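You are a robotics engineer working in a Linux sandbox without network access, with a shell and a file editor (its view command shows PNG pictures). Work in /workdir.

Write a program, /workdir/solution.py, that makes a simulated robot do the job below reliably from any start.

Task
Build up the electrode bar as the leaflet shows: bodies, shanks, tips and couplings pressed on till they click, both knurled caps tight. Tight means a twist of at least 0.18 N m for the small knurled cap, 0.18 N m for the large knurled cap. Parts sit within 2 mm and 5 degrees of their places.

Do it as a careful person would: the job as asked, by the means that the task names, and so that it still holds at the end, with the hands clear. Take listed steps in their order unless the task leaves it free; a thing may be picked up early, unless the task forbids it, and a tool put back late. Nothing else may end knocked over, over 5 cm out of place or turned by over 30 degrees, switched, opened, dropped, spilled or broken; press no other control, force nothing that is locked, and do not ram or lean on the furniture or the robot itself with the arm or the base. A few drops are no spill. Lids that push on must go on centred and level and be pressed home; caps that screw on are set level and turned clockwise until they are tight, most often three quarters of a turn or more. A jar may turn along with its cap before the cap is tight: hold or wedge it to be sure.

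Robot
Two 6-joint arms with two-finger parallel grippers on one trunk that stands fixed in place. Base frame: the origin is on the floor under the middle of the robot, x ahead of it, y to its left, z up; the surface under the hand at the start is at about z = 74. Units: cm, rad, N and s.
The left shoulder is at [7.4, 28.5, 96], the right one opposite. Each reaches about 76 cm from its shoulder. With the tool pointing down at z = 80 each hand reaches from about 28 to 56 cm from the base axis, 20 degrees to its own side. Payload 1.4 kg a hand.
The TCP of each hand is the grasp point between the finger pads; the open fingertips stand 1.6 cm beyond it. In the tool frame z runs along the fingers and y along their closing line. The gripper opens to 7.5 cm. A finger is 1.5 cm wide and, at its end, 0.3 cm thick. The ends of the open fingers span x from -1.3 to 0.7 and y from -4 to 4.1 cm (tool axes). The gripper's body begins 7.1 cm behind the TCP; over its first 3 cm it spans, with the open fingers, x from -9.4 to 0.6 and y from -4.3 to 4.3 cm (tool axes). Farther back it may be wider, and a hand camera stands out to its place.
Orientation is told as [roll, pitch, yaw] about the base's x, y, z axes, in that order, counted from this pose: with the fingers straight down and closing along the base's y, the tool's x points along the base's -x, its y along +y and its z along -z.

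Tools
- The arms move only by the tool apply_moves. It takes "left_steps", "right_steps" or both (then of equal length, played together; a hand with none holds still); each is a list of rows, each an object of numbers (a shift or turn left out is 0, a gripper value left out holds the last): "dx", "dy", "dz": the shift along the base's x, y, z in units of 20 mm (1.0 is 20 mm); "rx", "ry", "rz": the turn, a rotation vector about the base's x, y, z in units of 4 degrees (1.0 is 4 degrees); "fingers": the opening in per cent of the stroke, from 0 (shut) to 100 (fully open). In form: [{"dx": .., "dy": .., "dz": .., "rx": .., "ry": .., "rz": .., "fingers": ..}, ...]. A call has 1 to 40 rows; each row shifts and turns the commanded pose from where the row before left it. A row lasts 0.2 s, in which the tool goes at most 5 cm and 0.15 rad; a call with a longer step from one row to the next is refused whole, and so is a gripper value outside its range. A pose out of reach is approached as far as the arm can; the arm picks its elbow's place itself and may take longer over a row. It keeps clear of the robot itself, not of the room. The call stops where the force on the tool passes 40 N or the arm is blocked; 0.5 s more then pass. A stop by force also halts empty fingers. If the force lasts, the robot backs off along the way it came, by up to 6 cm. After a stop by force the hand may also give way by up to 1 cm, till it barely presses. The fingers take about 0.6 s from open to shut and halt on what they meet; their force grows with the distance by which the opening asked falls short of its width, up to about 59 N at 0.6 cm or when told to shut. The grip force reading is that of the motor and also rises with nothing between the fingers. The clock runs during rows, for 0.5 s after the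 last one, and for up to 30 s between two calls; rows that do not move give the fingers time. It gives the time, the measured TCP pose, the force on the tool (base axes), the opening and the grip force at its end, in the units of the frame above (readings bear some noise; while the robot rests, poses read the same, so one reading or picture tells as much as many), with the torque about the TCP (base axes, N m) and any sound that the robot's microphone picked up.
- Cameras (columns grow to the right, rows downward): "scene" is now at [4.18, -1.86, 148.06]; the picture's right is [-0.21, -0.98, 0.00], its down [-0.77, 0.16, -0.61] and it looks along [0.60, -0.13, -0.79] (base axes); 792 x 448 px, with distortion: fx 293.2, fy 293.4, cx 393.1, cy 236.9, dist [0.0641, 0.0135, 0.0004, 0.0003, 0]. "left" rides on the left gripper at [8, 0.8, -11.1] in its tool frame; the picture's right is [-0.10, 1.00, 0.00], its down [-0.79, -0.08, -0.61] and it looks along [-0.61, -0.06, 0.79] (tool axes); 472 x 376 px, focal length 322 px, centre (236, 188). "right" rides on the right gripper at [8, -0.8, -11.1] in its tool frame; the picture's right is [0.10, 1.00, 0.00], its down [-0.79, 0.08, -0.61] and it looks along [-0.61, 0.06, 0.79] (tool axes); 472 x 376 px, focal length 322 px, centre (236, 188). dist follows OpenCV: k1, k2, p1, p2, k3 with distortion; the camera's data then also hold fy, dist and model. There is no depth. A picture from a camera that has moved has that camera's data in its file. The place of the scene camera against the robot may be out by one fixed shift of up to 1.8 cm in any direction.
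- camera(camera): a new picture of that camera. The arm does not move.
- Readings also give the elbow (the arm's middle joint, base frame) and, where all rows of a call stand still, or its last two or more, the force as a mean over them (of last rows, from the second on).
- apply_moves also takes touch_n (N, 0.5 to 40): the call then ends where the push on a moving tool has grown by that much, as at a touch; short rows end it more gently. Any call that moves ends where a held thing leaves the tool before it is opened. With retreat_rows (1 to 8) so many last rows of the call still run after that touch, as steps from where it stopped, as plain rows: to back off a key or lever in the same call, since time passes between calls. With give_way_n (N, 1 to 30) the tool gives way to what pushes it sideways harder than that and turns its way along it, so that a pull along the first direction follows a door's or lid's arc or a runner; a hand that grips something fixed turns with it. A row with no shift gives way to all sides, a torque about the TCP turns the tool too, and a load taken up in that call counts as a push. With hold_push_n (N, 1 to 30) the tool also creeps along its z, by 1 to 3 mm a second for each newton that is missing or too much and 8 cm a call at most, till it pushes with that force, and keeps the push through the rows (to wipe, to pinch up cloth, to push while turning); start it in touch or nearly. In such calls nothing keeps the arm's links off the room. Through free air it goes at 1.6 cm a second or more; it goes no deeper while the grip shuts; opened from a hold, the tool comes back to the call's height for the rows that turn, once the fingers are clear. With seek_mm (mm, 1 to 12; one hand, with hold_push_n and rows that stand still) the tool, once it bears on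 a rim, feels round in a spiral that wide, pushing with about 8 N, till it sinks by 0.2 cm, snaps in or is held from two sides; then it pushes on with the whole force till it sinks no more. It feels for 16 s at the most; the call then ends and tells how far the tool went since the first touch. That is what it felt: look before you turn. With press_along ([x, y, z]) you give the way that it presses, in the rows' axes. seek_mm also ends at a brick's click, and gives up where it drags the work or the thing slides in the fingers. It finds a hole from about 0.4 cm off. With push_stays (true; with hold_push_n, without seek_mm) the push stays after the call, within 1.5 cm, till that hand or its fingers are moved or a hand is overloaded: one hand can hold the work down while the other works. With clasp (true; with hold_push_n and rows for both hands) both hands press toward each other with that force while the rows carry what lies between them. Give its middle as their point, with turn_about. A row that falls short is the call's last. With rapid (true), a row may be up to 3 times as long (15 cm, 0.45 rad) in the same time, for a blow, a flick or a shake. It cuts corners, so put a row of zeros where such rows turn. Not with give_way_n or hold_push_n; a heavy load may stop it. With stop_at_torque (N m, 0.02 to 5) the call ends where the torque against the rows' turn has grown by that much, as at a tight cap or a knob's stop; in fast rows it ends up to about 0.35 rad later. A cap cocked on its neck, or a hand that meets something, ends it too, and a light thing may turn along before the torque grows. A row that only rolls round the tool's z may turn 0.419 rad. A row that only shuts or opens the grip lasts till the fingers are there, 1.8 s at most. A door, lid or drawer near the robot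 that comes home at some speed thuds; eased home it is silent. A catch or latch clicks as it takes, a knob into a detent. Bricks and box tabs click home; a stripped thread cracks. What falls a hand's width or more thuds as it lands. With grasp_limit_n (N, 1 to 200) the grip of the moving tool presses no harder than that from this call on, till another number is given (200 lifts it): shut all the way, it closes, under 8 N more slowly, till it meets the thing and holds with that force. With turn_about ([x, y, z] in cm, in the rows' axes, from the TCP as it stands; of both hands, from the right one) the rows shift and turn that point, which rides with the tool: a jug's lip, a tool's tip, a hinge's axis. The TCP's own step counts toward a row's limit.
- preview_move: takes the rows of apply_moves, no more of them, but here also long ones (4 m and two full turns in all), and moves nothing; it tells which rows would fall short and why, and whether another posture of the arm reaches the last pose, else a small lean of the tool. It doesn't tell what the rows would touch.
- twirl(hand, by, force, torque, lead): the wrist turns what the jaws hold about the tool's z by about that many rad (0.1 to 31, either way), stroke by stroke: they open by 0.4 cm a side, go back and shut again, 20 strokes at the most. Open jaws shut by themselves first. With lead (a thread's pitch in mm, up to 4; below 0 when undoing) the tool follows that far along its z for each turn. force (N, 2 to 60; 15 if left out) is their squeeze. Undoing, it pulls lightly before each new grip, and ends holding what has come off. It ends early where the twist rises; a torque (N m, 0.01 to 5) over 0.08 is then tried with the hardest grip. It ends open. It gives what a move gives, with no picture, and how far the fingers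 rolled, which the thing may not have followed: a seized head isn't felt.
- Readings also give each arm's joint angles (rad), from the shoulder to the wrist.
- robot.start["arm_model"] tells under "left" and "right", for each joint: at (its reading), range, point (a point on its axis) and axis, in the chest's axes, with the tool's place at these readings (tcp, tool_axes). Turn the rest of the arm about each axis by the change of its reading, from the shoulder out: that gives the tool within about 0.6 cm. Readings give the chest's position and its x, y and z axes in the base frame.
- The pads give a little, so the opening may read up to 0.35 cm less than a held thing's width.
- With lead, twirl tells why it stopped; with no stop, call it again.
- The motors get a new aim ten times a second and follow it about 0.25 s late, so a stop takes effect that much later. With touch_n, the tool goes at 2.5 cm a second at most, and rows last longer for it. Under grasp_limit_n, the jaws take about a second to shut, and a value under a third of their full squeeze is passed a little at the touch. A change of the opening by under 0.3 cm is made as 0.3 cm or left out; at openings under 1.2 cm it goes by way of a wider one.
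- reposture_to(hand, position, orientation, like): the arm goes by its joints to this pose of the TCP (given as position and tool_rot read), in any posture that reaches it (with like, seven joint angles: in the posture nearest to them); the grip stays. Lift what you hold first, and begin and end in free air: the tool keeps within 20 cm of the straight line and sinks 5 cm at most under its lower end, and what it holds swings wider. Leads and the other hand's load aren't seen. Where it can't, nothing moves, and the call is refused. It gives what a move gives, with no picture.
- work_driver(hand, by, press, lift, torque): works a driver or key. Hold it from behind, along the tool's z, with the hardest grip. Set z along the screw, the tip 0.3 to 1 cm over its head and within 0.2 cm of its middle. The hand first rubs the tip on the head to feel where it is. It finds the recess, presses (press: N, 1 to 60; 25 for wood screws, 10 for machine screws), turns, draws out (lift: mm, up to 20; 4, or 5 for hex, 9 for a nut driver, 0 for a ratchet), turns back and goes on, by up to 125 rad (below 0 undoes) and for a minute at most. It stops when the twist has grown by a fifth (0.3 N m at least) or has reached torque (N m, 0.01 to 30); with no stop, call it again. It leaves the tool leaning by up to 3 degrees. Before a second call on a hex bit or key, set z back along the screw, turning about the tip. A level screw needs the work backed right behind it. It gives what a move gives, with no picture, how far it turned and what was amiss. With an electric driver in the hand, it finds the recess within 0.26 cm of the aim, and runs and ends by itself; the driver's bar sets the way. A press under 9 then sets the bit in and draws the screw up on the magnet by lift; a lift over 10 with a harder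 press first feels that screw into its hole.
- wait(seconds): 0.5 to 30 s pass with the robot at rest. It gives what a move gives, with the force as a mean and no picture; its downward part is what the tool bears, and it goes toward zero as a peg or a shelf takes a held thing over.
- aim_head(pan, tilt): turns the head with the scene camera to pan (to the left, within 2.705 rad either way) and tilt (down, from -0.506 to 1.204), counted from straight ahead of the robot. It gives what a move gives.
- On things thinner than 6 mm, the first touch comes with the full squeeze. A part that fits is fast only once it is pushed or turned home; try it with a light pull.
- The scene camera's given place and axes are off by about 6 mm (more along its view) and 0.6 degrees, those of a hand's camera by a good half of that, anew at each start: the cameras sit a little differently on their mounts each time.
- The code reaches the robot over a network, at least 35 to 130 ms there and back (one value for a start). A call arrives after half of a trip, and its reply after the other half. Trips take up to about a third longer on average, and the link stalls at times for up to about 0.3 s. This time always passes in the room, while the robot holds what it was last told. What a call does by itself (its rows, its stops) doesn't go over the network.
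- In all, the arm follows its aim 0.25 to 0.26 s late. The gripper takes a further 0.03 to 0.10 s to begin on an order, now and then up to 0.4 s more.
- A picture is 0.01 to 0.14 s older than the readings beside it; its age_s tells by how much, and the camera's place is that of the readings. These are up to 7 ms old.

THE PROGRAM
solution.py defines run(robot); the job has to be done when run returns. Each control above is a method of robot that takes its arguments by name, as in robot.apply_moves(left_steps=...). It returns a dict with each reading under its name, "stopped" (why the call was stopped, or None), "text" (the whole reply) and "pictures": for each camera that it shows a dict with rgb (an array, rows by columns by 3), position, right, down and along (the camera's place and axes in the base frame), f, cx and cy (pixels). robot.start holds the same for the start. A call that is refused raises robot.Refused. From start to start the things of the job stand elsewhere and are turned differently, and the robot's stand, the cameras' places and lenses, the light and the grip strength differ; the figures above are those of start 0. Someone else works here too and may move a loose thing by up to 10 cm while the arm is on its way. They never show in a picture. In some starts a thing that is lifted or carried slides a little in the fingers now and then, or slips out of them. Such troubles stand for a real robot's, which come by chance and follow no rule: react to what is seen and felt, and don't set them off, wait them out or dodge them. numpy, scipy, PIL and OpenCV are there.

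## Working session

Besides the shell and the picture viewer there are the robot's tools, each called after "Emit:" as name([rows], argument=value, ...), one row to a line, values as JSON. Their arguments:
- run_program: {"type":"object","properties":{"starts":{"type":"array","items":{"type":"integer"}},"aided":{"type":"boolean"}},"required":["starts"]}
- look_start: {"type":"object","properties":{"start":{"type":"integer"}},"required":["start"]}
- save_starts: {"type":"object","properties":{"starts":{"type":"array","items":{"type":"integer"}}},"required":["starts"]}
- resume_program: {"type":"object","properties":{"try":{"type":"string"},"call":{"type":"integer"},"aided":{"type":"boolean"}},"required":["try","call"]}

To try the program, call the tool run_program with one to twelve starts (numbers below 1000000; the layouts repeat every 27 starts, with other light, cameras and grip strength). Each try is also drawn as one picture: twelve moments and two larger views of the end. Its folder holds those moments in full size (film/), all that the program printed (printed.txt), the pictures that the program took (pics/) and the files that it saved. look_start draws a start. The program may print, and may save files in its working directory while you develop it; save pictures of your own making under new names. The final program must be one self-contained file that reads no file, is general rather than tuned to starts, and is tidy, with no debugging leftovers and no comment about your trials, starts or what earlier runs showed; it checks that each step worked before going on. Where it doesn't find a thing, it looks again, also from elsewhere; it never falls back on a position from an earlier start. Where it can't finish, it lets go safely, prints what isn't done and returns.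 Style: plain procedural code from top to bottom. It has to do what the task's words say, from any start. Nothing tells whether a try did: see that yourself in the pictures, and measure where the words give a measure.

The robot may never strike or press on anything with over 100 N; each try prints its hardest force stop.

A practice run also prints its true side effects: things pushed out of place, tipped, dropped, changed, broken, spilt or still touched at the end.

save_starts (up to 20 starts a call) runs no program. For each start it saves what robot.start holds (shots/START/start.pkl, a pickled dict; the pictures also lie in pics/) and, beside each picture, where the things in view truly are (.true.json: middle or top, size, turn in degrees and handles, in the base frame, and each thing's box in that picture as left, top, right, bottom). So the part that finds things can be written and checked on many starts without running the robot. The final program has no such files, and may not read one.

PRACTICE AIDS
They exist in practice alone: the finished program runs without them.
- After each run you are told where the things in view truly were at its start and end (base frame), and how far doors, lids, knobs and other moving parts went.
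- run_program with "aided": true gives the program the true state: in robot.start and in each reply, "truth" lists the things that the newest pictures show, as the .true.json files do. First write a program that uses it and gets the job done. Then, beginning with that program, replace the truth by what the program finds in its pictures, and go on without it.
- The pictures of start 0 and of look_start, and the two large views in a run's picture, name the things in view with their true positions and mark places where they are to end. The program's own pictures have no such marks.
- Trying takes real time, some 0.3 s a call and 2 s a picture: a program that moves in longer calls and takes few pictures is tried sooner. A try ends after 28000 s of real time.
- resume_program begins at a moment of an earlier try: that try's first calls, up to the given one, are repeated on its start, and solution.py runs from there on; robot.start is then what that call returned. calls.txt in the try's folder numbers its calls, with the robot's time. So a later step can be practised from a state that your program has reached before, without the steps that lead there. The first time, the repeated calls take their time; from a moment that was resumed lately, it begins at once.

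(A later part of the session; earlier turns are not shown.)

```bash
cd /workdir && cat src/p3*
```

```text
# ---------------------------------------------------------------------------------------------- things

def turned_shape(colour, *pieces, dip=0.0):
    """A turned part. Each piece is a convex run of (height, radius) from the end that goes in first. Lying, its top may dip."""
    angles = np.arange(20) * np.pi / 10
    ring = np.stack([np.cos(angles), np.sin(angles), 0 * angles], -1) * 1.008
    radius = max(r for piece in pieces for _, r in piece)
    length = max(z for piece in pieces for z, _ in piece)
    lying = [(about(2, yaw) @ about(1, np.pi / 2 + dip), radius - dip / 3) for yaw in np.radians(np.arange(0, 360, 15))]
    return dict(colour=colour, radius=radius, length=length, middle=np.array([0, 0, length / 2]), extent=length,
                pieces=[np.vstack([ring * r + z * UP for z, r in piece]) for piece in pieces],
                drums=np.array([(piece[0][0], piece[-1][0], max(r for _, r in piece)) for piece in pieces]),
                rests=[(np.eye(3), length / 2)] + lying)


def block_shape(colour, size, tilt, yaws):
    half = np.array(size) / 2
    corners = box_corners(-half, half)
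    height = -(corners @ about(1, tilt).T)[:, 2].min()
    return dict(colour=colour, half=half, middle=np.zeros(3), extent=max(size), pieces=[corners],
                rests=[(about(2, yaw) @ about(1, tilt), height) for yaw in np.radians(yaws)])


def drum(low, high, radius):
    return [(low, radius - 0.05), (low + 0.05, radius), (high - 0.05, radius), (high, radius - 0.05)]


def body(r):
    return turned_shape('copper', drum(0, 1.6, 0.78), drum(1.6, 3.58, r), drum(3.58, 4.36, r - 0.35))


def pin(r):
    collar, point = [(1.6, r + 0.35), (1.84, r + 0.35)], [(1.84, r), (3.5, r), (4.17, 0.35 * r)]
    return turned_shape('ceramic', drum(0, 1.6, r), collar, point, dip=0.2)


def cap(r):
    return turned_shape('copper', [(0, r), (2.55, r), (2.8, r - 0.2)])


def shank(length):
    return turned_shape('copper', drum(0, 1.6, 0.78), drum(1.6, length - 1.05, 1.07), drum(length - 1.05, length, 0.7))


def coupling(colour):
    sleeve = [(1.35, 0.9), (1.43, 0.98), (3.4, 0.98), (3.55, 0.83)]
    return turned_shape(colour, drum(0, 1.35, 0.5), sleeve, drum(3.55, 3.98, 0.51), [(3.98, 0.5), (4.03, 0.55), (4.64, 0.55), (4.74, 0.45)])


TIP = turned_shape('copper', [(0, 0.97), (1.6, 0.97), (1.85, 0.9), (2.14, 0.57), (2.28, 0.2)])
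SHAPES = {'leaflet': block_shape('white', (0.3, 42.4, 30), 0.52, np.arange(-30, 31, 3)),
          'white holder': block_shape('white', (11.2, 12, 2.6), 0, np.arange(0, 180, 6)),
          'black holder': block_shape('dark', (10.4, 17, 2.8), 0, np.arange(0, 180, 6)),
          'small body': body(1.28), 'large body': body(1.67),
          'small bush': turned_shape('yellow', drum(0, 2.8, 0.68)), 'large bush': turned_shape('yellow', drum(0, 2.8, 0.88)),
          'small pin': pin(0.295), 'large pin': pin(0.49), 'small cap': cap(1.27), 'large cap': cap(1.67),
          'long tube': turned_shape('beige', drum(0, 7.8, 0.35)), 'short tube': turned_shape('beige', drum(0, 5.8, 0.35)),
          'long shank': shank(7.56), 'short shank': shank(5.56), 'first tip': TIP, 'second tip': TIP,
          'blue coupling': coupling('blue'), 'red coupling': coupling('red')}
HOLDERS = ('white holder', 'black holder')
FURNITURE = ('leaflet', *HOLDERS)
TUBE_HOLES = {'long tube': (-2.8, -6.0), 'short tube': (-2.8, 0.0)}
TUBE_FOOT, HOLDER_TOP = 0.6, 2.8

# The leaflet's order. For each part: its hole, the height of its foot on the bar, how far above
# that it meets what it goes into or over, and how it is fastened.
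STEPS = {'small body': ('SMALL', 2.6, (1.6,), 'press'), 'large body': ('LARGE', 2.6, (1.6,), 'press'),
         'small bush': ('SMALL', 5.2, (1.8,), None), 'large bush': ('LARGE', 5.2, (1.8,), None),
         'small pin': ('SMALL', 6.4, (1.6,), None), 'large pin': ('LARGE', 6.4, (1.6,), None),
         'small cap': ('SMALL', 6.7, (3.9, 1.6), 'screw'), 'large cap': ('LARGE', 6.7, (3.9, 1.6), 'screw'),
         'long tube': ('LONG', 1.3, (2.9, 1.3), None), 'short tube': ('SHORT', 1.3, (2.9, 1.3), None),
         'long shank': ('LONG', 2.6, (6.5, 1.6), 'press'), 'short shank': ('SHORT', 2.6, (4.5, 1.6), 'press'),
         'first tip': ('LONG', 9.2, (0.98,), 'press'), 'second tip': ('SHORT', 7.2, (0.98,), 'press'),
         'blue coupling': ('IN', 2.85, (1.35,), 'press'), 'red coupling': ('OUT', 2.85, (1.35,), 'press')}

THINGS = {}     # for each thing: its shape, its pose and its state (lost, loose, held, set, stuck or mounted)


def holder_of(thing):
    return next((hand for hand, arm in ARM.items() if arm['held'] == thing['name']), None)


def middle_of(thing):
    return thing['pos'] + thing['rot'] @ thing['middle']


def placed(thing, middle, rot, sunk=0.0):
    """A copy of the thing at another pose. So much of its lower end is sunk out of sight."""
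    return dict(thing, pos=middle - rot @ thing['middle'], rot=rot, sunk=sunk)


def pieces_of(thing):
    floor = [-np.inf, -np.inf, thing['sunk'] or -np.inf]
    return [thing['pos'] + np.maximum(piece, floor) @ thing['rot'].T for piece in thing['pieces']]


def stands(thing):
    """Whether the thing is one that stands on the bench rather than lies."""
    return not thing['name'].endswith(('body', 'tube', 'shank', 'coupling'))


def weight_of(thing):
    low, high, radius = thing['drums'].T
    return np.pi * radius ** 2 @ (high - low) * (0.065 if thing['colour'] == 'copper' else 0.02)


def seat_of(name, bar=None):
    """A copy of the part at its place on the bar."""
    hole, height, entries, _ = STEPS[name]
    pos, rot = compose(bar or WORLD['bar'], np.array([0, HOLES[hole][0], height]), np.eye(3))
    sunk = entries[0] if name.endswith(('bush', 'pin')) else max(BAR_TOP - height, 0.0)
    return dict(THINGS[name], pos=pos, rot=rot, sunk=sunk, entries=entries)


def bar_pieces():
    pos, rot = WORLD['bar']
    return [pos + box_corners((*-half, 0), (*half, top)) @ rot.T for half, top in ((BAR_HALF, BAR_TOP), (PLATE_HALF, PLATE_TOP))]


def evidence(view, colour):
    """For each pixel, from -1 to 1: has it this colour? Colours are judged against the bench's."""
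    if 'colours' not in view:
        log = np.log(view['image'] + 10)
        tones = np.stack([log[..., 0] - log[..., 1], log[..., 2] - log[..., 1], log[..., 1]], -1)
        grey = np.median(tones[arm_mask(view) > 0], axis=0)
        bench = (tones[..., 0] < grey[0] - 0.14) & (np.abs(tones[..., 1] - grey[1]) < 0.16) & (tones[..., 2] > 4.1)
        u, v, light = np.moveaxis(tones - (np.median(tones[bench], axis=0) if bench.sum() > 2000 else [-0.24, 0, 4.85]), -1, 0)
        size, hue = np.hypot(u, v), np.degrees(np.arctan2(v, u))

        def tint(low, high, least):
            return np.minimum(np.minimum(hue - low, high - hue) / 5, (size - least) / 0.12)

        neutral = (0.2 - np.hypot(np.maximum(u - 0.25, 0), v)) / 0.08
        olive = np.minimum(tint(-66, -30, 0.18), (0.7 - size) / 0.1)
        brass = np.minimum(tint(-75, -25, 0.33), 0.4)
        white = np.minimum(neutral, np.minimum((u - 0.12) / 0.06, (light + 0.2) / 0.25))
        pale = np.where(np.minimum(neutral, u - 0.12) > 0, light, -1.0).astype(np.float32)
        narrow = pale - cv2.morphologyEx(pale, cv2.MORPH_OPEN, np.ones((29, 29), np.uint8))
        dark = np.minimum(neutral, np.minimum((2.5 * u - light - 0.65) / 0.2, (-0.12 - light) / 0.12))
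        thin = cv2.morphologyEx(light.astype(np.float32), cv2.MORPH_BLACKHAT, cv2.getStructuringElement(cv2.MORPH_ELLIPSE, (17, 17)))
        thin = np.minimum(neutral + 0.5, (thin - np.maximum(0.4 * cv2.dilate(thin, np.ones((5, 5))), 0.2)) / 0.15)
        holder = THINGS['black holder']
        on_dark = grown(paint(np.zeros(u.shape, np.uint8), view, bar_pieces() + pieces_of(holder) * (holder['state'] != 'lost')), 3)
        view['colours'] = dict(
            ceramic=np.where(on_dark, thin, np.maximum(thin, dark)),
            beige=np.minimum(np.minimum(neutral, (u - 0.12) / 0.06), np.minimum((narrow - 0.2) / 0.15, (light + 0.6) / 0.25)),
            copper=np.max([tint(-54, -14, 0.36), olive, np.minimum(white, np.minimum((light - 0.4) / 0.1, 0.4))], axis=0),
            yellow=tint(-90, -54, 0.36), red=np.maximum(tint(-18, 12, 0.6), brass), blue=np.maximum(tint(70, 140, 0.22), brass),
            dark=dark, white=white,
            bench=np.minimum((0.14 - u) / 0.05, (0.14 - np.abs(v)) / 0.05))
    return np.clip(view['colours'][colour], -1, 1).astype(np.float32)


def behind_blocks(points, eye):
    """Which points the bar or a holder hides."""
    boxes = [(WORLD['bar'], np.r_[-BAR_HALF, 0], np.r_[BAR_HALF, BAR_TOP])]
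    boxes += [((box['pos'], box['rot']), -box['half'], box['half']) for box in map(THINGS.get, HOLDERS) if box['state'] != 'lost']
    return np.any([hidden_by_box((points - pos) @ rot, (eye - pos) @ rot, low, high) for (pos, rot), low, high in boxes], axis=0)


def clutter(view, thing):
    """The pixels where the thing can't be told from what else is known, and those where parts or blocks may hide it."""
    alike, parts, blocks = arm_mask(view), *np.zeros((2, *view['image'].shape[:2]), np.uint8)
    bar, plate = bar_pieces()
    paint(alike if thing['colour'] == 'copper' else blocks, view, [bar])
    if thing['colour'] == 'dark':
        alike |= paint(np.zeros_like(blocks), view, [plate]) & ~blocks
    for known in THINGS.values():
        if known['name'] != thing['name'] and known['state'] != 'lost':
            same = known['colour'] in (thing['colour'], 'white' if thing['colour'] in ('dark', 'beige') else '') or known['name'] == 'leaflet'
            paint(alike if same else blocks if known['name'] in HOLDERS else parts, view, pieces_of(known))
    return grown(alike, 2), grown(parts, 1), grown(blocks, 1)


def outline(view, thing):
    """Points along the thing's outline in a picture, their pixels and their outward normals."""
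    hulls = []
    for piece in pieces_of(thing):
        corners = piece[cv2.convexHull(project(view, piece).astype(np.float32), returnPoints=False).ravel()]
        pixels = project(view, corners)
        sides = np.roll(pixels, -1, 0) - pixels
        hulls.append((corners, pixels, unit(sides[:, ::-1] * [1, -1]), np.r_[0, np.cumsum(np.linalg.norm(sides, axis=1))]))
    spacing = max(2.0, sum(hull[3][-1] for hull in hulls) / 200)
    found = []
    for corners, _, normals, run in hulls:
        where = np.interp(np.arange(spacing / 2, run[-1], spacing), run, np.arange(len(run)))
        side = where.astype(int)
        points = corners[side] + (where % 1)[:, None] * (np.roll(corners, -1, 0) - corners)[side]
        pixels = project(view, points)
        beyond = pixels + 1.2 * normals[side]
        free = np.all([((beyond[:, None] - hull[1]) * hull[2]).sum(2).max(1) > 0 for hull in hulls], axis=0)
        found.append((points[free], pixels[free], normals[side][free]))
    return [np.concatenate(column) for column in zip(*found)]


def refine(thing, view, prior, reaches=(0.6, 0.4, 0.25, 0.15, 0.15), mask=None):
    """Moves a copy of the thing till its outline fits. It gets the share of edges that agree, and that was in view."""
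    thing, start = dict(thing, fit=0.0, seen=0.0), thing
    if not in_picture(view, middle_of(thing), thing['extent'] / 2):
        return thing
    image = 20 * evidence(view, thing['colour'])[..., None]
    if mask is None:
        alike, parts, blocks = clutter(view, thing)
        mask = alike | parts | blocks * (thing['colour'] not in ('ceramic', 'beige'))
    grain = max(0.08, thing['extent'] / 60)
    for reach in reaches:
        middle = middle_of(thing)
        points, pixels, normals = outline(view, thing)
        seen = unmasked(mask, pixels) & ('half' in thing or ~behind_blocks(points, view['pos']))
        if seen.sum() < 8:
            return dict(start, fit=0.0, seen=0.0)
        scale = max(1.0, grain * view['f'] / np.linalg.norm(middle - view['pos']))
        shifts, strengths = find_edges(image, pixels[seen], normals[seen], round(scale * reach / 0.08), -np.ones((seen.sum(), 1)))
        slopes = edge_slopes(view, points[seen], normals[seen], middle)
        step, information, fit = robust_step(slopes / scale, shifts / scale, strengths, reach / 0.08, prior, change_of(start, thing))
        thing = dict(changed(thing, step), fit=fit, seen=seen.mean(), information=information)
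    return thing


def sharpen(thing, view, prior, start, mask):
    """Fits a thing that is nearly right to the picture's plain edges, which are finer than those of its colour."""
    for reach in (4, 3, 2, 2):
        points, pixels, normals = outline(view, thing)
        seen = unmasked(mask, pixels) & ~behind_blocks(points, view['pos'])
        if seen.sum() < 8:
            return dict(thing, fit=0.0, seen=0.0)
        shifts, strengths = find_edges(view['image'], pixels[seen], normals[seen], reach, np.zeros((seen.sum(), 3)))
        slopes = edge_slopes(view, points[seen], normals[seen], middle_of(thing))
        step, _, fit = robust_step(slopes, shifts, strengths, reach, prior, change_of(start, thing))
        thing = dict(changed(thing, step), fit=fit, seen=seen.mean())
    return thing


def change_of(thing, moved):
    return np.r_[middle_of(moved) - middle_of(thing), turn_vector(moved['rot'] @ thing['rot'].T)]


def changed(thing, step):
    return placed(thing, middle_of(thing) + step[:3], turn(step[3:]) @ thing['rot'], thing['sunk'])


def in_picture(view, point, radius=0.0):
    depth = (point - view['pos']) @ view['rot'][:, 2]
    return depth > 5 and (np.abs(project(view, point) - view['centre']) < view['centre'] + radius * view['f'] / depth).all()


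def resting_prior(thing, height, aside=2.0):
    """How freely a thing at rest may differ from its guessed pose, given how well its height and its place are known."""
    tilt = 0.005 if thing['rot'][2, 2] > 0.8 and not thing['sunk'] else height / 4
    return spread(aside, aside, height, tilt, tilt, 0.15 * aside)


def weighed(view, thing):
    """The evidence for the thing, without what else is known."""
    alike, parts, blocks = clutter(view, thing)
    image = evidence(view, thing['colour'])
    return np.where(parts | blocks, np.maximum(image, 0), image) * (alike == 0)


def in_reach(points, distance):
    return (points[..., 0] > 22) & (np.hypot(points[..., 0] - 6, np.abs(points[..., 1]) - 30) < distance)


def seeds(view, image, thing, height):
    """The places on the bench where patches of the picture could be the thing."""
    patches = cv2.morphologyEx((image > 0.45).astype(np.uint8), cv2.MORPH_CLOSE, np.ones((3, 3), np.uint8))
    count, labels, stats, _ = cv2.connectedComponentsWithStats(patches)
    depth = cv2.blur(patches.astype(np.float32), (2 * int(thing['extent']) + 3,) * 2)
    for label in np.flatnonzero(stats[:, 4] > 12)[1:]:
        rows, columns = np.nonzero(labels == label)
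        weights = depth[rows, columns] ** 4
        place = at_height(view, np.array([columns @ weights, rows @ weights]) / weights.sum(), height)
        area = stats[label, 4] * (np.linalg.norm(place - view['pos']) / view['f']) ** 2
        if 0.03 < area / thing['extent'] ** 2 < 8 and in_reach(place, 90 if 'half' in thing else 74):
            yield place


def best_rest(thing, seed, views, images):
    """The thing in that resting pose near a seed in which it covers most evidence. That area is its merit."""
    cell = max(0.2, thing['extent'] / 30)
    shift, half = 14, int(0.65 * thing['extent'] / cell) + 6
    grid = np.stack(np.meshgrid(*[np.arange(-half - shift, half + shift + 1) * cell] * 2, [0.0]), -1)[:, :, 0] + seed
    maps = []
    for view, image in zip(views, images):
        if in_picture(view, seed):
            pixels = project(view, grid)
            maps.append((view, sample(image, pixels) * unmasked(np.zeros(image.shape), pixels)))
    maps = sorted(maps, key=lambda pair: -np.abs(pair[1][half:-half, half:-half]).sum())[:3]
    best = dict(thing, merit=0.0)
    for rot, height in thing['rests'] if maps else ():
        usual = (rot[2, 2] > 0.8) == stands(thing) and 'tube' not in thing['name']
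        if not (usual or thing['upset']):
            continue
        guess, score = placed(thing, np.r_[seed[:2], TABLE + height], rot), 0
        for view, flat in maps:
            stencil, down = np.zeros((8 * half + 4,) * 2, np.uint8), view['pos'][2] - seed[2]
            for piece in pieces_of(guess):
                cast = view['pos'] + (piece - view['pos']) * down / np.maximum(view['pos'][2] - piece[:, 2:], 1) - seed
                cv2.fillConvexPoly(stencil, cv2.convexHull(np.rint(32 * (cast[:, :2] / cell + half) + 12).astype(np.int32)), 255, shift=3)
            stencil = cv2.resize(stencil, None, fx=0.25, fy=0.25, interpolation=cv2.INTER_AREA).astype(np.float32) / 255
            cover = cv2.matchTemplate(flat, stencil, cv2.TM_CCORR)
            score = score + (0.9 * cv2.dilate(cover, np.ones((3, 3))) + 0.1 * cover) * cell ** 2 * down / np.linalg.norm(view['pos'] - seed) / len(maps)
        score *= 1 if usual else 0.7
        row, column = np.unravel_index(np.argmax(score), score.shape)
        if score[row, column] > best['merit']:
            best = dict(guess, merit=score[row, column], pos=guess['pos'] + cell * np.array([column - shift, row - shift, 0]))
    return dict(best, fit=None)


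def fuse(thing, views, height):
    """Fits a thing at rest in each picture, and weighs the results."""
    matrix, vector, fits = resting_prior(thing, height), np.zeros(6), [(0.0, 1e-3)]
    for view in views:
        found = refine(thing, view, resting_prior(thing, min(height, 0.15)))
        fits.append((found['fit'], found['seen']))
        if found['fit'] > 0.45 and found['seen'] > 0.3:
            ray = np.r_[middle_of(found) - view['pos'], 0, 0, 0]
            noise = np.diag([(0.006 * np.linalg.norm(ray)) ** 2] * 3 + [0.01 ** 2] * 3) + np.outer(ray, ray) * 0.06 ** 2
            weight = np.linalg.inv(np.linalg.inv(found['information'] + spread(9, 9, 9, 2, 2, 2)) + noise)
            matrix, vector = matrix + weight, vector + weight @ change_of(thing, found)
    fit, seen = np.transpose(fits)
    return dict(changed(thing, np.linalg.solve(matrix, vector)), fit=fit @ seen ** 2 / (seen @ seen), seen=seen.max())


def near_blocks(points):
    """Whether any of these points is over or beside the bar's plate or a holder."""
    areas = [(WORLD['bar'], PLATE_HALF)] + [((THINGS[name]['pos'], THINGS[name]['rot']), THINGS[name]['half'][:2]) for name in HOLDERS]
    return any((np.abs(((points - pos) @ rot)[..., :2]) < half + 0.8).all(-1).any() for (pos, rot), half in areas)


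def settle(thing, views):
    """Refines a thing that was just found. It may stand or lie on a block, and lie either way round."""
    along = thing['pos'] + np.outer(np.linspace(0, 2, 5), thing['rot'] @ thing['middle'])
    guesses, height = [thing], 0.05
    if 'drums' in thing and not thing['sunk'] and near_blocks(along):
        foot = np.vstack(pieces_of(thing))[:, 2].min() - TABLE
        guesses += [dict(thing, pos=thing['pos'] + (level - foot) * UP) for level in (0, PLATE_TOP) if abs(level - foot) > 0.2]
        height = 0.3
    found = dict(max((fuse(guess, views, height) for guess in guesses), key=lambda guess: guess['fit']), lead=1.0)
    if len(thing['pieces']) > 1 and abs(thing['rot'][2, 2]) < 0.5:
        back = fuse(placed(found, middle_of(found), found['rot'] @ about(0, np.pi)), views, height)
        found = dict(back if back['fit'] > found['fit'] else found, lead=abs(back['fit'] - found['fit']))
    return found


def in_holder(tubes):
    """The tubes in their holes of the black holder, which may stand either way round."""
    holder = THINGS['black holder']
    for tube, way in product(tubes, (1, -1) if holder['state'] != 'lost' else ()):
        foot = np.r_[holder['pos'][:2] + way * holder['rot'][:2, :2] @ TUBE_HOLES[tube['name']], TABLE + TUBE_FOOT]
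        yield dict(tube, pos=foot, rot=np.eye(3), sunk=HOLDER_TOP - TUBE_FOOT, merit=50.0, fit=None)


def standing(pins, views, images):
    """The pins at the places where most pictures show a thin, dark upright."""
    votes = weights = 0
    for view, image in zip(views, images):
        image = cv2.dilate(image, np.ones((3, 3)))
        for level in np.arange(0.9, 4.2, 0.6):
            places = bench_grid(TABLE + level, 0.3)
            vote = laid_out(view, image, places) * (np.linalg.norm(places - view['pos'], axis=-1) < 50)
            votes, weights = votes + vote, weights + np.abs(vote)
    votes = cv2.blur(votes / (weights + 6), (2, 2)) * in_reach(places, 74)
    ring = cv2.circle(np.zeros((11, 11), np.uint8), (5, 5), 5, 1)
    votes -= 0.7 * cv2.dilate(votes, ring)
    for _ in range(6):
        best = np.unravel_index(np.argmax(votes), votes.shape)
        for pin, foot in product(pins, (0, PLATE_TOP) if near_blocks(places[best]) else (0,)):
            yield dict(pin, pos=np.r_[places[best][:2], TABLE + foot], rot=np.eye(3), sunk=0.0, merit=5 * votes[best], fit=None)
        votes[np.linalg.norm(places - places[best], axis=-1) < 2] = -1


def search(names, views):
    """Looks for lost things in these pictures, the plainest first."""
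    for colour in dict.fromkeys(THINGS[name]['colour'] for name in names):
        guesses = {}
        while lost := [THINGS[name] for name in names if THINGS[name]['state'] == 'lost' and THINGS[name]['colour'] == colour]:
            images = [weighed(view, lost[0]) for view in views]
            height = TABLE + lost[0]['rests'][-1][1]
            for guess in in_holder(lost) if colour == 'beige' else standing(lost, views, images) if colour == 'ceramic' else ():
                guesses.setdefault((guess['name'], *guess['pos']), guess)
            for place in [place for view, image in zip(views, images) for place in seeds(view, image, lost[0], height)]:
                for thing in lost:
                    if all(np.linalg.norm(place - key[1:]) > 1.8 for key in guesses if key[0] == thing['name']):
                        guesses[(thing['name'], *place)] = best_rest(thing, place, views, images)
            while guesses:
                key = max(guesses, key=lambda key: guesses[key]['merit'])
                found = guesses[key]
                if found['merit'] <= 0.2 or found['fit'] is not None:
                    break
                found = settle(found, views)
                misses = sum(np.linalg.norm(place - middle_of(found)) < 2.5 for place in found['misses'])
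                merit = found['merit'] * found['fit'] ** 2 * 0.4 ** misses
                guesses[key] = dict(found, merit=merit * (found['fit'] > 0.5 and found['seen'] > 0.4))
            if not guesses or found['merit'] <= 0.2:
                break
            THINGS[found['name']].update(found, state='loose', examined=False)
            guesses = {key: guess for key, guess in guesses.items() if key[0] != found['name']
                       and np.linalg.norm(middle_of(guess) - middle_of(found)) > (guess['extent'] + found['extent']) / 2 + 1}
```

```bash
cd /workdir && cat src/p4* && cat dev_x1.py harness.py dev_m.py
```

```text
# ---------------------------------------------------------------------------------------------- room to move

MAP_CORNER, MAP_CELL, MAP_SIZE = np.array([10.0, -85.0]), 0.2, (450, 800)
MAP_RINGS = np.array([0, 0.2, 0.4, 0.6, 1.0, 1.4, 2.0])


def surface(piece, spacing):
    """Points spread over a convex piece."""
    shares = np.array([(i, j, 12 - i - j) for i in range(13) for j in range(13 - i)]) / 12
    points = np.vstack([piece, (shares @ piece[ConvexHull(piece).simplices]).reshape(-1, 3)])
    kept = []
    while len(points):
        kept.append(points[0])
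        points = points[np.linalg.norm(points - points[0], axis=1) > 0.8 * spacing]
    return np.array(kept)


def hand_point_table():
    """Points on the shut hand: x, y, z, the side to which they open, and the room that they need."""
    rows = []
    for i, piece in enumerate(hand_pieces(0, True)):
        spacing, margin = (0.55, 0.12) if i < 2 else (1.2, 0.4) if i < 4 or i > 8 else (2.0, 0.7)
        rows += [(*point, (1 - 2 * (i % 2)) * (i < 6), margin) for point in surface(piece, spacing)]
    return np.array(rows)


HAND_POINTS = hand_point_table()


def hand_points(gap):
    return HAND_POINTS[:, :3] + np.multiply.outer(gap, np.outer(HAND_POINTS[:, 3], [0, 0.5, 0])), HAND_POINTS[:, 4]


def carried(pos, rot, points):
    """Points given in a frame, for one pose of it or an array of poses."""
    return pos[..., None, :] + points @ np.swapaxes(rot, -1, -2)


def map_bench(without=()):
    """Maps the height of all that stands on the bench, and the highest within some distances."""
    heights = np.zeros(MAP_SIZE, np.float32)
    standing = [thing for thing in THINGS.values() if thing['state'] not in ('lost', 'held') and thing['name'] not in without]
    for piece in bar_pieces() + [piece for thing in standing for piece in pieces_of(dict(thing, sunk=0.0))]:
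        cells = (piece[:, :2] - MAP_CORNER) / MAP_CELL
        low, high = np.clip([np.floor(cells.min(0)), np.ceil(cells.max(0)) + 1], 0, MAP_SIZE).astype(int)
        places = np.stack(np.meshgrid(*map(np.arange, low, high), indexing='ij'), -1) * MAP_CELL + MAP_CORNER
        sides, faces = ConvexHull(piece[:, :2]).equations, ConvexHull(piece).equations
        faces = faces[faces[:, 2] > 0.05]
        inside = (places @ sides[:, :2].T + sides[:, 2] < 0.05).all(-1)
        top = ((places @ faces[:, :2].T + faces[:, 3]) / -faces[:, 2]).min(-1)
        window = heights[low[0]:high[0], low[1]:high[1]]
        window[:] = np.maximum(window, top * inside)
    WORLD['heights'] = np.stack([grown(heights, round(ring / MAP_CELL)) for ring in MAP_RINGS], -1)


def heights_at(points):
    index = np.clip(np.rint((points[..., :2] - MAP_CORNER) / MAP_CELL).astype(int), 0, np.array(MAP_SIZE) - 1)
    return index[..., 0], index[..., 1]


def in_sight(points, eyes):
    """Which points are not hidden from these eyes by what stands on the bench."""
    between = [points + step * unit(eyes - points) for step in (1.5, 3, 5)]
    return np.all([on_ray[..., 2] > WORLD['heights'][(*heights_at(on_ray), 0)] for on_ray in between], axis=0)


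def room_of(points, margins):
    """For each point, how much more room it has than it needs: to the things, and to the bench."""
    rows, columns = heights_at(points)
    near = points[..., 2] < WORLD['heights'][rows, columns, -1] + 2
    above = points[near][:, 2:] - WORLD['heights'][rows[near], columns[near]]
    distance = np.full(near.shape, 2.0)
    distance[near] = np.hypot(np.maximum(above, 0), np.r_[0, MAP_RINGS[1:] + MAP_RINGS[:-1]] / 2).min(1) + 0.3 * np.minimum(above[:, 0], 0)
    return np.array([distance, points[..., 2] - TABLE]) - margins


def hand_room(pos, rot, gap, load=None):
    points, margins = hand_points(gap)
    if load is not None:
        extra = carried(*load['grasp'], np.vstack(load['pieces'])[::3])
        points, margins = np.vstack([points, extra]), np.r_[margins, np.full(len(extra), 0.3)]
    return room_of(carried(pos, rot, points), margins).min(-1)


def room_between_hands(pos, rot, gap, other_gap):
    """The spare room of a hand at poses given in the other hand's tool frame."""
    points, margins = hand_points(gap)
    points = carried(pos, rot, points).astype(np.float32)
    planes = [np.unique(ConvexHull(piece).equations.round(4), axis=0).astype(np.float32) for piece in hand_pieces(other_gap, True)]
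    return (np.min([(points @ faces[:, :3].T + faces[:, 3]).max(-1) for faces in planes], axis=0) - margins).min(-1)


def room_between_arms(hand, q, other_q):
    """The spare room between the arms' links."""
    links = []
    for name, angles in ((hand, q), (OTHER[hand], other_q)):
        _, rot, joints, _ = true_chain(name, angles)
        ends = np.vstack([joints[1:5], joints[4] + 6 * rot[:, 2]])
        links.append(np.vstack([np.linspace(a, b, 5) for a, b in zip(ends, ends[1:])]))
    return np.linalg.norm(links[0][:, None] - links[1], axis=2).min() - 13


def relative(frame, pos, rot):
    """Poses as seen from a frame."""
    return (pos - frame[0]) @ frame[1], frame[1].T @ rot


def compose(frame, pos, rot):
    return frame[0] + (frame[1] @ pos[..., None])[..., 0], frame[1] @ rot


def inverted(pos, rot):
    return -pos @ rot, rot.T


def backed(pos, rot, distance):
    """Tool poses drawn back along the fingers."""
    return pos - distance * rot[..., 2], rot


def room_on_the_way(hand, stations):
    """The spare room as the hand's joints move evenly from station to station."""
    arm, other = ARM[hand], ARM[OTHER[hand]]
    angles = [readings_for(hand, *station) for station in stations]
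    angles = np.vstack([np.linspace(a, b, int(np.abs(b - a).max() / 0.04) + 2) for a, b in zip(angles, angles[1:])])
    pos, rot = (np.array(column) for column in zip(*(true_chain(hand, q)[:2] for q in angles)))
    room = hand_room(pos, rot, arm['gap'], THINGS.get(arm['held'])).min(0)
    if np.linalg.norm(pos - pose(OTHER[hand])[0], axis=1).min() < 50:
        room = np.minimum(room, room_between_hands(*relative(pose(OTHER[hand]), pos, rot), arm['gap'], other['gap']))
    return np.minimum(room, [room_between_arms(hand, q, other['q']) for q in angles])


def parking(hand):
    return np.array([20, 48 * SIDE[hand], 100.0]), tool_rotation(0.5 * SIDE[hand])


def lifted(hand, station):
    """Stations above or behind a station that the arm reaches, the nearest first."""
    pos, rot = station
    inward = unit(np.array([6, 30 * SIDE[hand], pos[2]]) - pos)
    options = [pos + shift for shift in (6 * UP, -6 * rot[:, 2], 6 * UP + 5 * inward, 12 * UP + 4 * inward, 10 * UP + 12 * inward)]
    return [[]] + [[(option, rot)] for option in options if ease(hand, option, rot) > -0.2]


def shunned(hand, pos, rot):
    """A cost for poses like those in which something has gone wrong."""
    return sum(3 * (np.linalg.norm((pos - at)[:, :2], axis=1) < 5) * np.exp(-2 * ((rot - turned) ** 2).sum((1, 2)))
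               for name, at, turned in WORLD['failed'] if name == hand)


def set_fingers(hand, gap):
    """Opens or shuts an empty hand, after drawing it back till the fingers have room for that."""
    gaps = np.linspace(ARM[hand]['gap'], gap, 6)
    for _ in range(4):
        if min(hand_room(*pose(hand), between)[0] for between in gaps) > 0.5:
            break
        must(move(hand, *backed(*pose(hand), 1.8), step=1.0))
    must(stay(hand, 1, gap))


def travel(hand, pos, rot, gap=None):
    """Takes the hand to a pose by a way that is clear."""
    WORLD['aim'] = (hand, pos, rot)
    if gap is not None and abs(gap - ARM[hand]['gap']) > 0.3:
        set_fingers(hand, gap)
    arm, start, goal = ARM[hand], pose(hand), (pos, rot)
    home = [(np.array([30, 22 * SIDE[hand], 96.0]), tool_rotation(-0.3 * SIDE[hand]))]
    ways = [first + between + last for between in ([], home) for first in lifted(hand, start) for last in lifted(hand, goal)]
    best = (-np.inf, [], 0.0)
    for way in sorted(ways, key=lambda way: len(way) + 3 * any(station is home[0] for station in way)):
        room = room_on_the_way(hand, [start, *way, goal])
        ramp = 0.15 * np.arange(len(room))
        needed = np.minimum(1.25, np.minimum(room[0] + ramp, room[-1] + ramp[::-1]))
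        best = max(best, ((room - needed).min(), way, (room - np.minimum(needed, 0.4 * needed)).min()), key=lambda option: option[0])
        if best[0] > -0.1:
            break
    if best[2] < -0.35:
        raise Trouble(f'the {hand} hand has no clear way')
    angles = [arm['q']] + [readings_for(hand, *station) for station in (*best[1], goal)]
    arm['trim'] = np.zeros(6)
    must(play(hand, [step for a, b in zip(angles, angles[1:]) for step in jointwise(hand, a, b)] + [command_for(hand, angles[-1])]))
    arrive(hand, angles[-1], np.clip(angles[-1] - angles[-2], -JOINT_LAG, JOINT_LAG))


def park(hand):
    if np.linalg.norm(pose(hand)[0] - parking(hand)[0]) > 4:
        travel(hand, *parking(hand))


def viewpoint(hand, points, distance, earlier=(), gap=0.0):
    """The tool pose from which the hand's camera shows these points best, and from another side than before."""
    yaw, lean, roll, ray = (a.ravel() for a in np.meshgrid(np.arange(-160, 161, 16), np.arange(-24, 49, 12), (-15, 0, 15), (0.25, 0.45)))
    rot = tool_rotation(*np.radians([yaw, lean, roll]))
    rays = (rot @ np.stack([-np.sin(ray), 0 * ray, np.cos(ray)], -1)[..., None])[..., 0]
    mount, target = ARM[hand]['mount'], points.mean(0)
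    rot, rays, far = np.tile(rot, (3, 1, 1)), np.tile(rays, (3, 1)), np.repeat([1, 1.25, 1.6], len(rot))
    eyes = target - distance * far[:, None] * rays
    pos = eyes - rot @ mount[0]
    reached = (ease(hand, pos, rot) > 0.2) & (pos[:, 0] > 20)
    pos, rot, rays, far, eyes = (a[reached] for a in (pos, rot, rays, far, eyes))
    camera = dict(WORLD['lens'][hand], pos=mount[0], rot=mount[1])
    mask = grown(paint(np.zeros(camera['size'], np.uint8), camera, hand_pieces(gap, False)), 10)
    shown = unmasked(framed(mask), project(camera, (points - pos[:, None]) @ rot)) & in_sight(points, eyes[:, None])
    cost = 5 * (1 - shown.mean(1)) + 2 * (far - 1) + 3 * np.maximum(0.8 + rays[:, 2], 0) + shunned(hand, pos, rot)
    cost += 0.15 * np.linalg.norm(readings_for(hand, pos, rot) - ARM[hand]['q'], axis=1)
    for view in earlier:
        cost += 1.2 * np.exp(-(np.linalg.norm(rays - unit(target - view['pos']), axis=1) / 0.4) ** 2)
        cost += 0.5 * np.exp(-(np.linalg.norm(rot[:, :, 1] - view['tools'][view['name']][1][:, 1], axis=1) / 0.7) ** 2) if view['name'] == hand else 0
    for i in np.argsort(cost)[:200]:
        if min(hand_room(pos[i], rot[i], max(gap, 3), THINGS.get(ARM[hand]['held']))) > 1.0 and pos[i][2] > TABLE + 7:
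            return pos[i], rot[i]
    raise Trouble(f'the {hand} hand finds no place to look from')


def save(tag):
    import pickle
    pickle.dump((WORLD['robot'].n, {k: v for k, v in WORLD.items() if k not in ('robot', 'heights')}, ARM, THINGS), open(f"state_{tag.replace(' ', '_')}.pkl", 'wb')); open('saved.txt', 'a').write(f"{tag} {WORLD['robot'].n}\n")
def load(robot, path):
    import pickle
    n, w, a, t = pickle.load(open(path, 'rb')); WORLD.update(w, robot=robot); ARM.update(upgraded(a)); THINGS.update(t); robot.n = n; open('base.txt', 'w').write(str(n))
    for name, thing in THINGS.items(): thing.update(SHAPES[name]); thing.setdefault('misses', [])
    for name in STEPS:
        if THINGS[name]['state'] in ('mounted', 'set'): THINGS[name].update(seat_of(name))
    WORLD.setdefault('clicks', 0); WORLD.setdefault('popped', False); WORLD.setdefault('failed', []); WORLD.setdefault('sweeps', 0); note(robot.start); map_bench()
def fmt(v): return '(' + ' '.join(('%.2f' % x if abs(x) < 9.9 else '%.1f' % x) for x in np.ravel(v)) + ')'
def show(hand, tag, target=None):
    p, r = pose(hand); a = ARM[hand]
    print(f"  #{WORLD['robot'].n}", tag, fmt(p) if target is None else 'err ' + fmt(p - target[0]) + ' %.1fdeg' % np.degrees(np.linalg.norm(turn_vector(r @ target[1].T))), 'gap', a['gap'])
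def true_of(name):
    w = name.split()
    return [t for t in WORLD['robot'].truth or [] if t['name'].split()[-1] == w[-1] and (w[-1] == 'tip' or t['name'].split()[0] == w[0])]
def off_truth(thing):
    c = true_of(thing['name']); m = middle_of(thing)
    if not c: return ''
    u = min(c, key=lambda u: np.linalg.norm(u['centre'] - m))
    return 'T[%s t%.0f/%d]' % (' '.join('%.2f' % x for x in m - u['centre']), np.degrees(angle_between(thing['rot'][:, 2], UP)), u['tilt'])
def snap(view, thing, half=4.0, size=240):
    import os
    os.makedirs('snap', exist_ok=True)
    m = middle_of(thing); c = project(view, m); r = max(half, .7 * thing['extent']) * view['f'] / np.linalg.norm(m - view['pos']); k = size / (2 * r)
    M = np.array([[-k, 0, size / 2 + k * c[0]], [0, -k, size / 2 + k * c[1]]])
    im = cv2.warpAffine(np.clip(view['image'], 0, 255).astype(np.uint8), M, (size, size), flags=cv2.INTER_CUBIC)
    for p in outline(view, thing)[1]: cv2.circle(im, tuple(int(round(x)) for x in M @ np.r_[p, 1]), 0, (255, 0, 255), 1)
    cv2.imwrite('snap/%04d.png' % WORLD['robot'].n, im[..., ::-1])
    import pickle
    pickle.dump(({k: v for k, v in view.items() if k not in ('image', 'colours')}, {k: v for k, v in WORLD.items() if k not in ('robot', 'heights')}, ARM, THINGS, thing, WORLD['robot'].truth), open('snap/%04d.pkl' % WORLD['robot'].n, 'wb'))
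    return '#%d' % WORLD['robot'].n
def described(leg):
    def d(h): return '%s s%.0f l%.1f c%.1f yaw%.0f' % (h['hand'][0], np.degrees(h['grasp']['slant']), h['grasp']['level'], h['cost'], np.degrees(np.arctan2(-h['tool'][1][1, 0], -h['tool'][1][0, 0])))
    return '%.1f %s -> %s %s' % (leg['cost'], d(leg['pick']), d(leg['drop']), '' if leg['place'] is None else fmt(middle_of(leg['place'])))
def report():
    for h, a in ARM.items(): print(h, len(a['sightings']), fmt(np.degrees(a['offset'])), fmt(np.degrees(turn_vector(a['base'][1])[:2])), fmt(a['mount'][0]))
    print('bar', fmt(WORLD['bar'][0]), fmt(np.degrees(turn_vector(WORLD['bar'][1]))), 'lost', lost_things())
def x_do(names):
    for name in names:
        print('==', name, 't', WORLD['robot'].t)
        mount(THINGS[name])
        save(name)
def force_command(hand, q, F, point, M=np.zeros(3)):
    pos, rot, points, axes = true_chain(hand, q)
    tau = np.cross(axes, point - points) @ np.asarray(F, float) / 100 + axes @ M
    return forward(hand, q + tau / JOINT_STIFFNESS)
def load_at(robot, run, n):
    import pickle
    view, w, a, t, thing, truth = pickle.load(open(f'/workdir/runs/{run}/snap/{n:04d}.pkl', 'rb'))
    WORLD.update(w, robot=robot); ARM.update(upgraded(a)); THINGS.update(t); robot.n = n; open('base.txt', 'w').write(str(n))
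    for name, x in THINGS.items(): x.update(SHAPES[name]); x.setdefault('misses', [])
    WORLD.setdefault('failed', []); WORLD.setdefault('sweeps', 0)
    note(robot.start); map_bench()
def final():
    if 'bar' not in WORLD: return
    view = photograph('scene'); save('end')
    print('== end t', WORLD['robot'].t, 'clicks', WORLD['clicks'])
    for name in STEPS: print('  end', name, off_truth(seat_of(name)))
def upgraded(a):
    for arm in a.values():
        if 'base' not in arm: arm['base'] = (arm['shift'], np.eye(3))
    return a
class Enough(Exception): pass
def limit(robot, calls):
    last, old = robot.n + calls, note
    def counted(reply):
        if WORLD['robot'].n > last: raise Enough()
        return old(reply)
    globals()['note'] = counted


def run(robot):
    import sys, pickle, time, traceback
    np.set_printoptions(precision=2, suppress=True, linewidth=200)
    real = sys.stdout; sys.stdout = open('out.txt', 'w', buffering=1); t0 = time.time()
    f = open('log.pkl', 'wb'); pickle.dump(('start', {}, robot.start), f)
    class Proxy:
        Refused = robot.Refused; start = robot.start; n = 0; truth = robot.start.get('truth'); t = 0
        def __getattr__(s, name):
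            def g(**k):
                r = getattr(robot, name)(**k); s.n += 1
                pickle.dump((name, k, r), f); f.flush()
                if r.get('truth'): s.truth = r['truth']
                s.t = r.get('time', s.t)
                ex = [l for l in r['text'].split('\n') if not l.startswith(('time', 'left_', 'right_', 'chest', 'head', 'left joints', 'right joints', 'taken', 'stops so far'))]
                if ex: print(f'   !! #{s.n} t={s.t}', name, {a: b for a, b in k.items() if 'steps' not in a}, ex)
                return r
            return g
    try:
        main(Proxy())
    except (Enough, Trouble) as e:
        print('ENDED', repr(e))
    except Exception:
        print(traceback.format_exc()); print('CRASH', file=real)
    print('real', round(time.time() - t0), 'cpu', round(time.process_time())); sys.stdout = real
def main(robot):
    load(robot, '/workdir/runs/033_start7/state_long_shank.pkl')
    limit(robot, 130)
    x_do(['short shank'])
```

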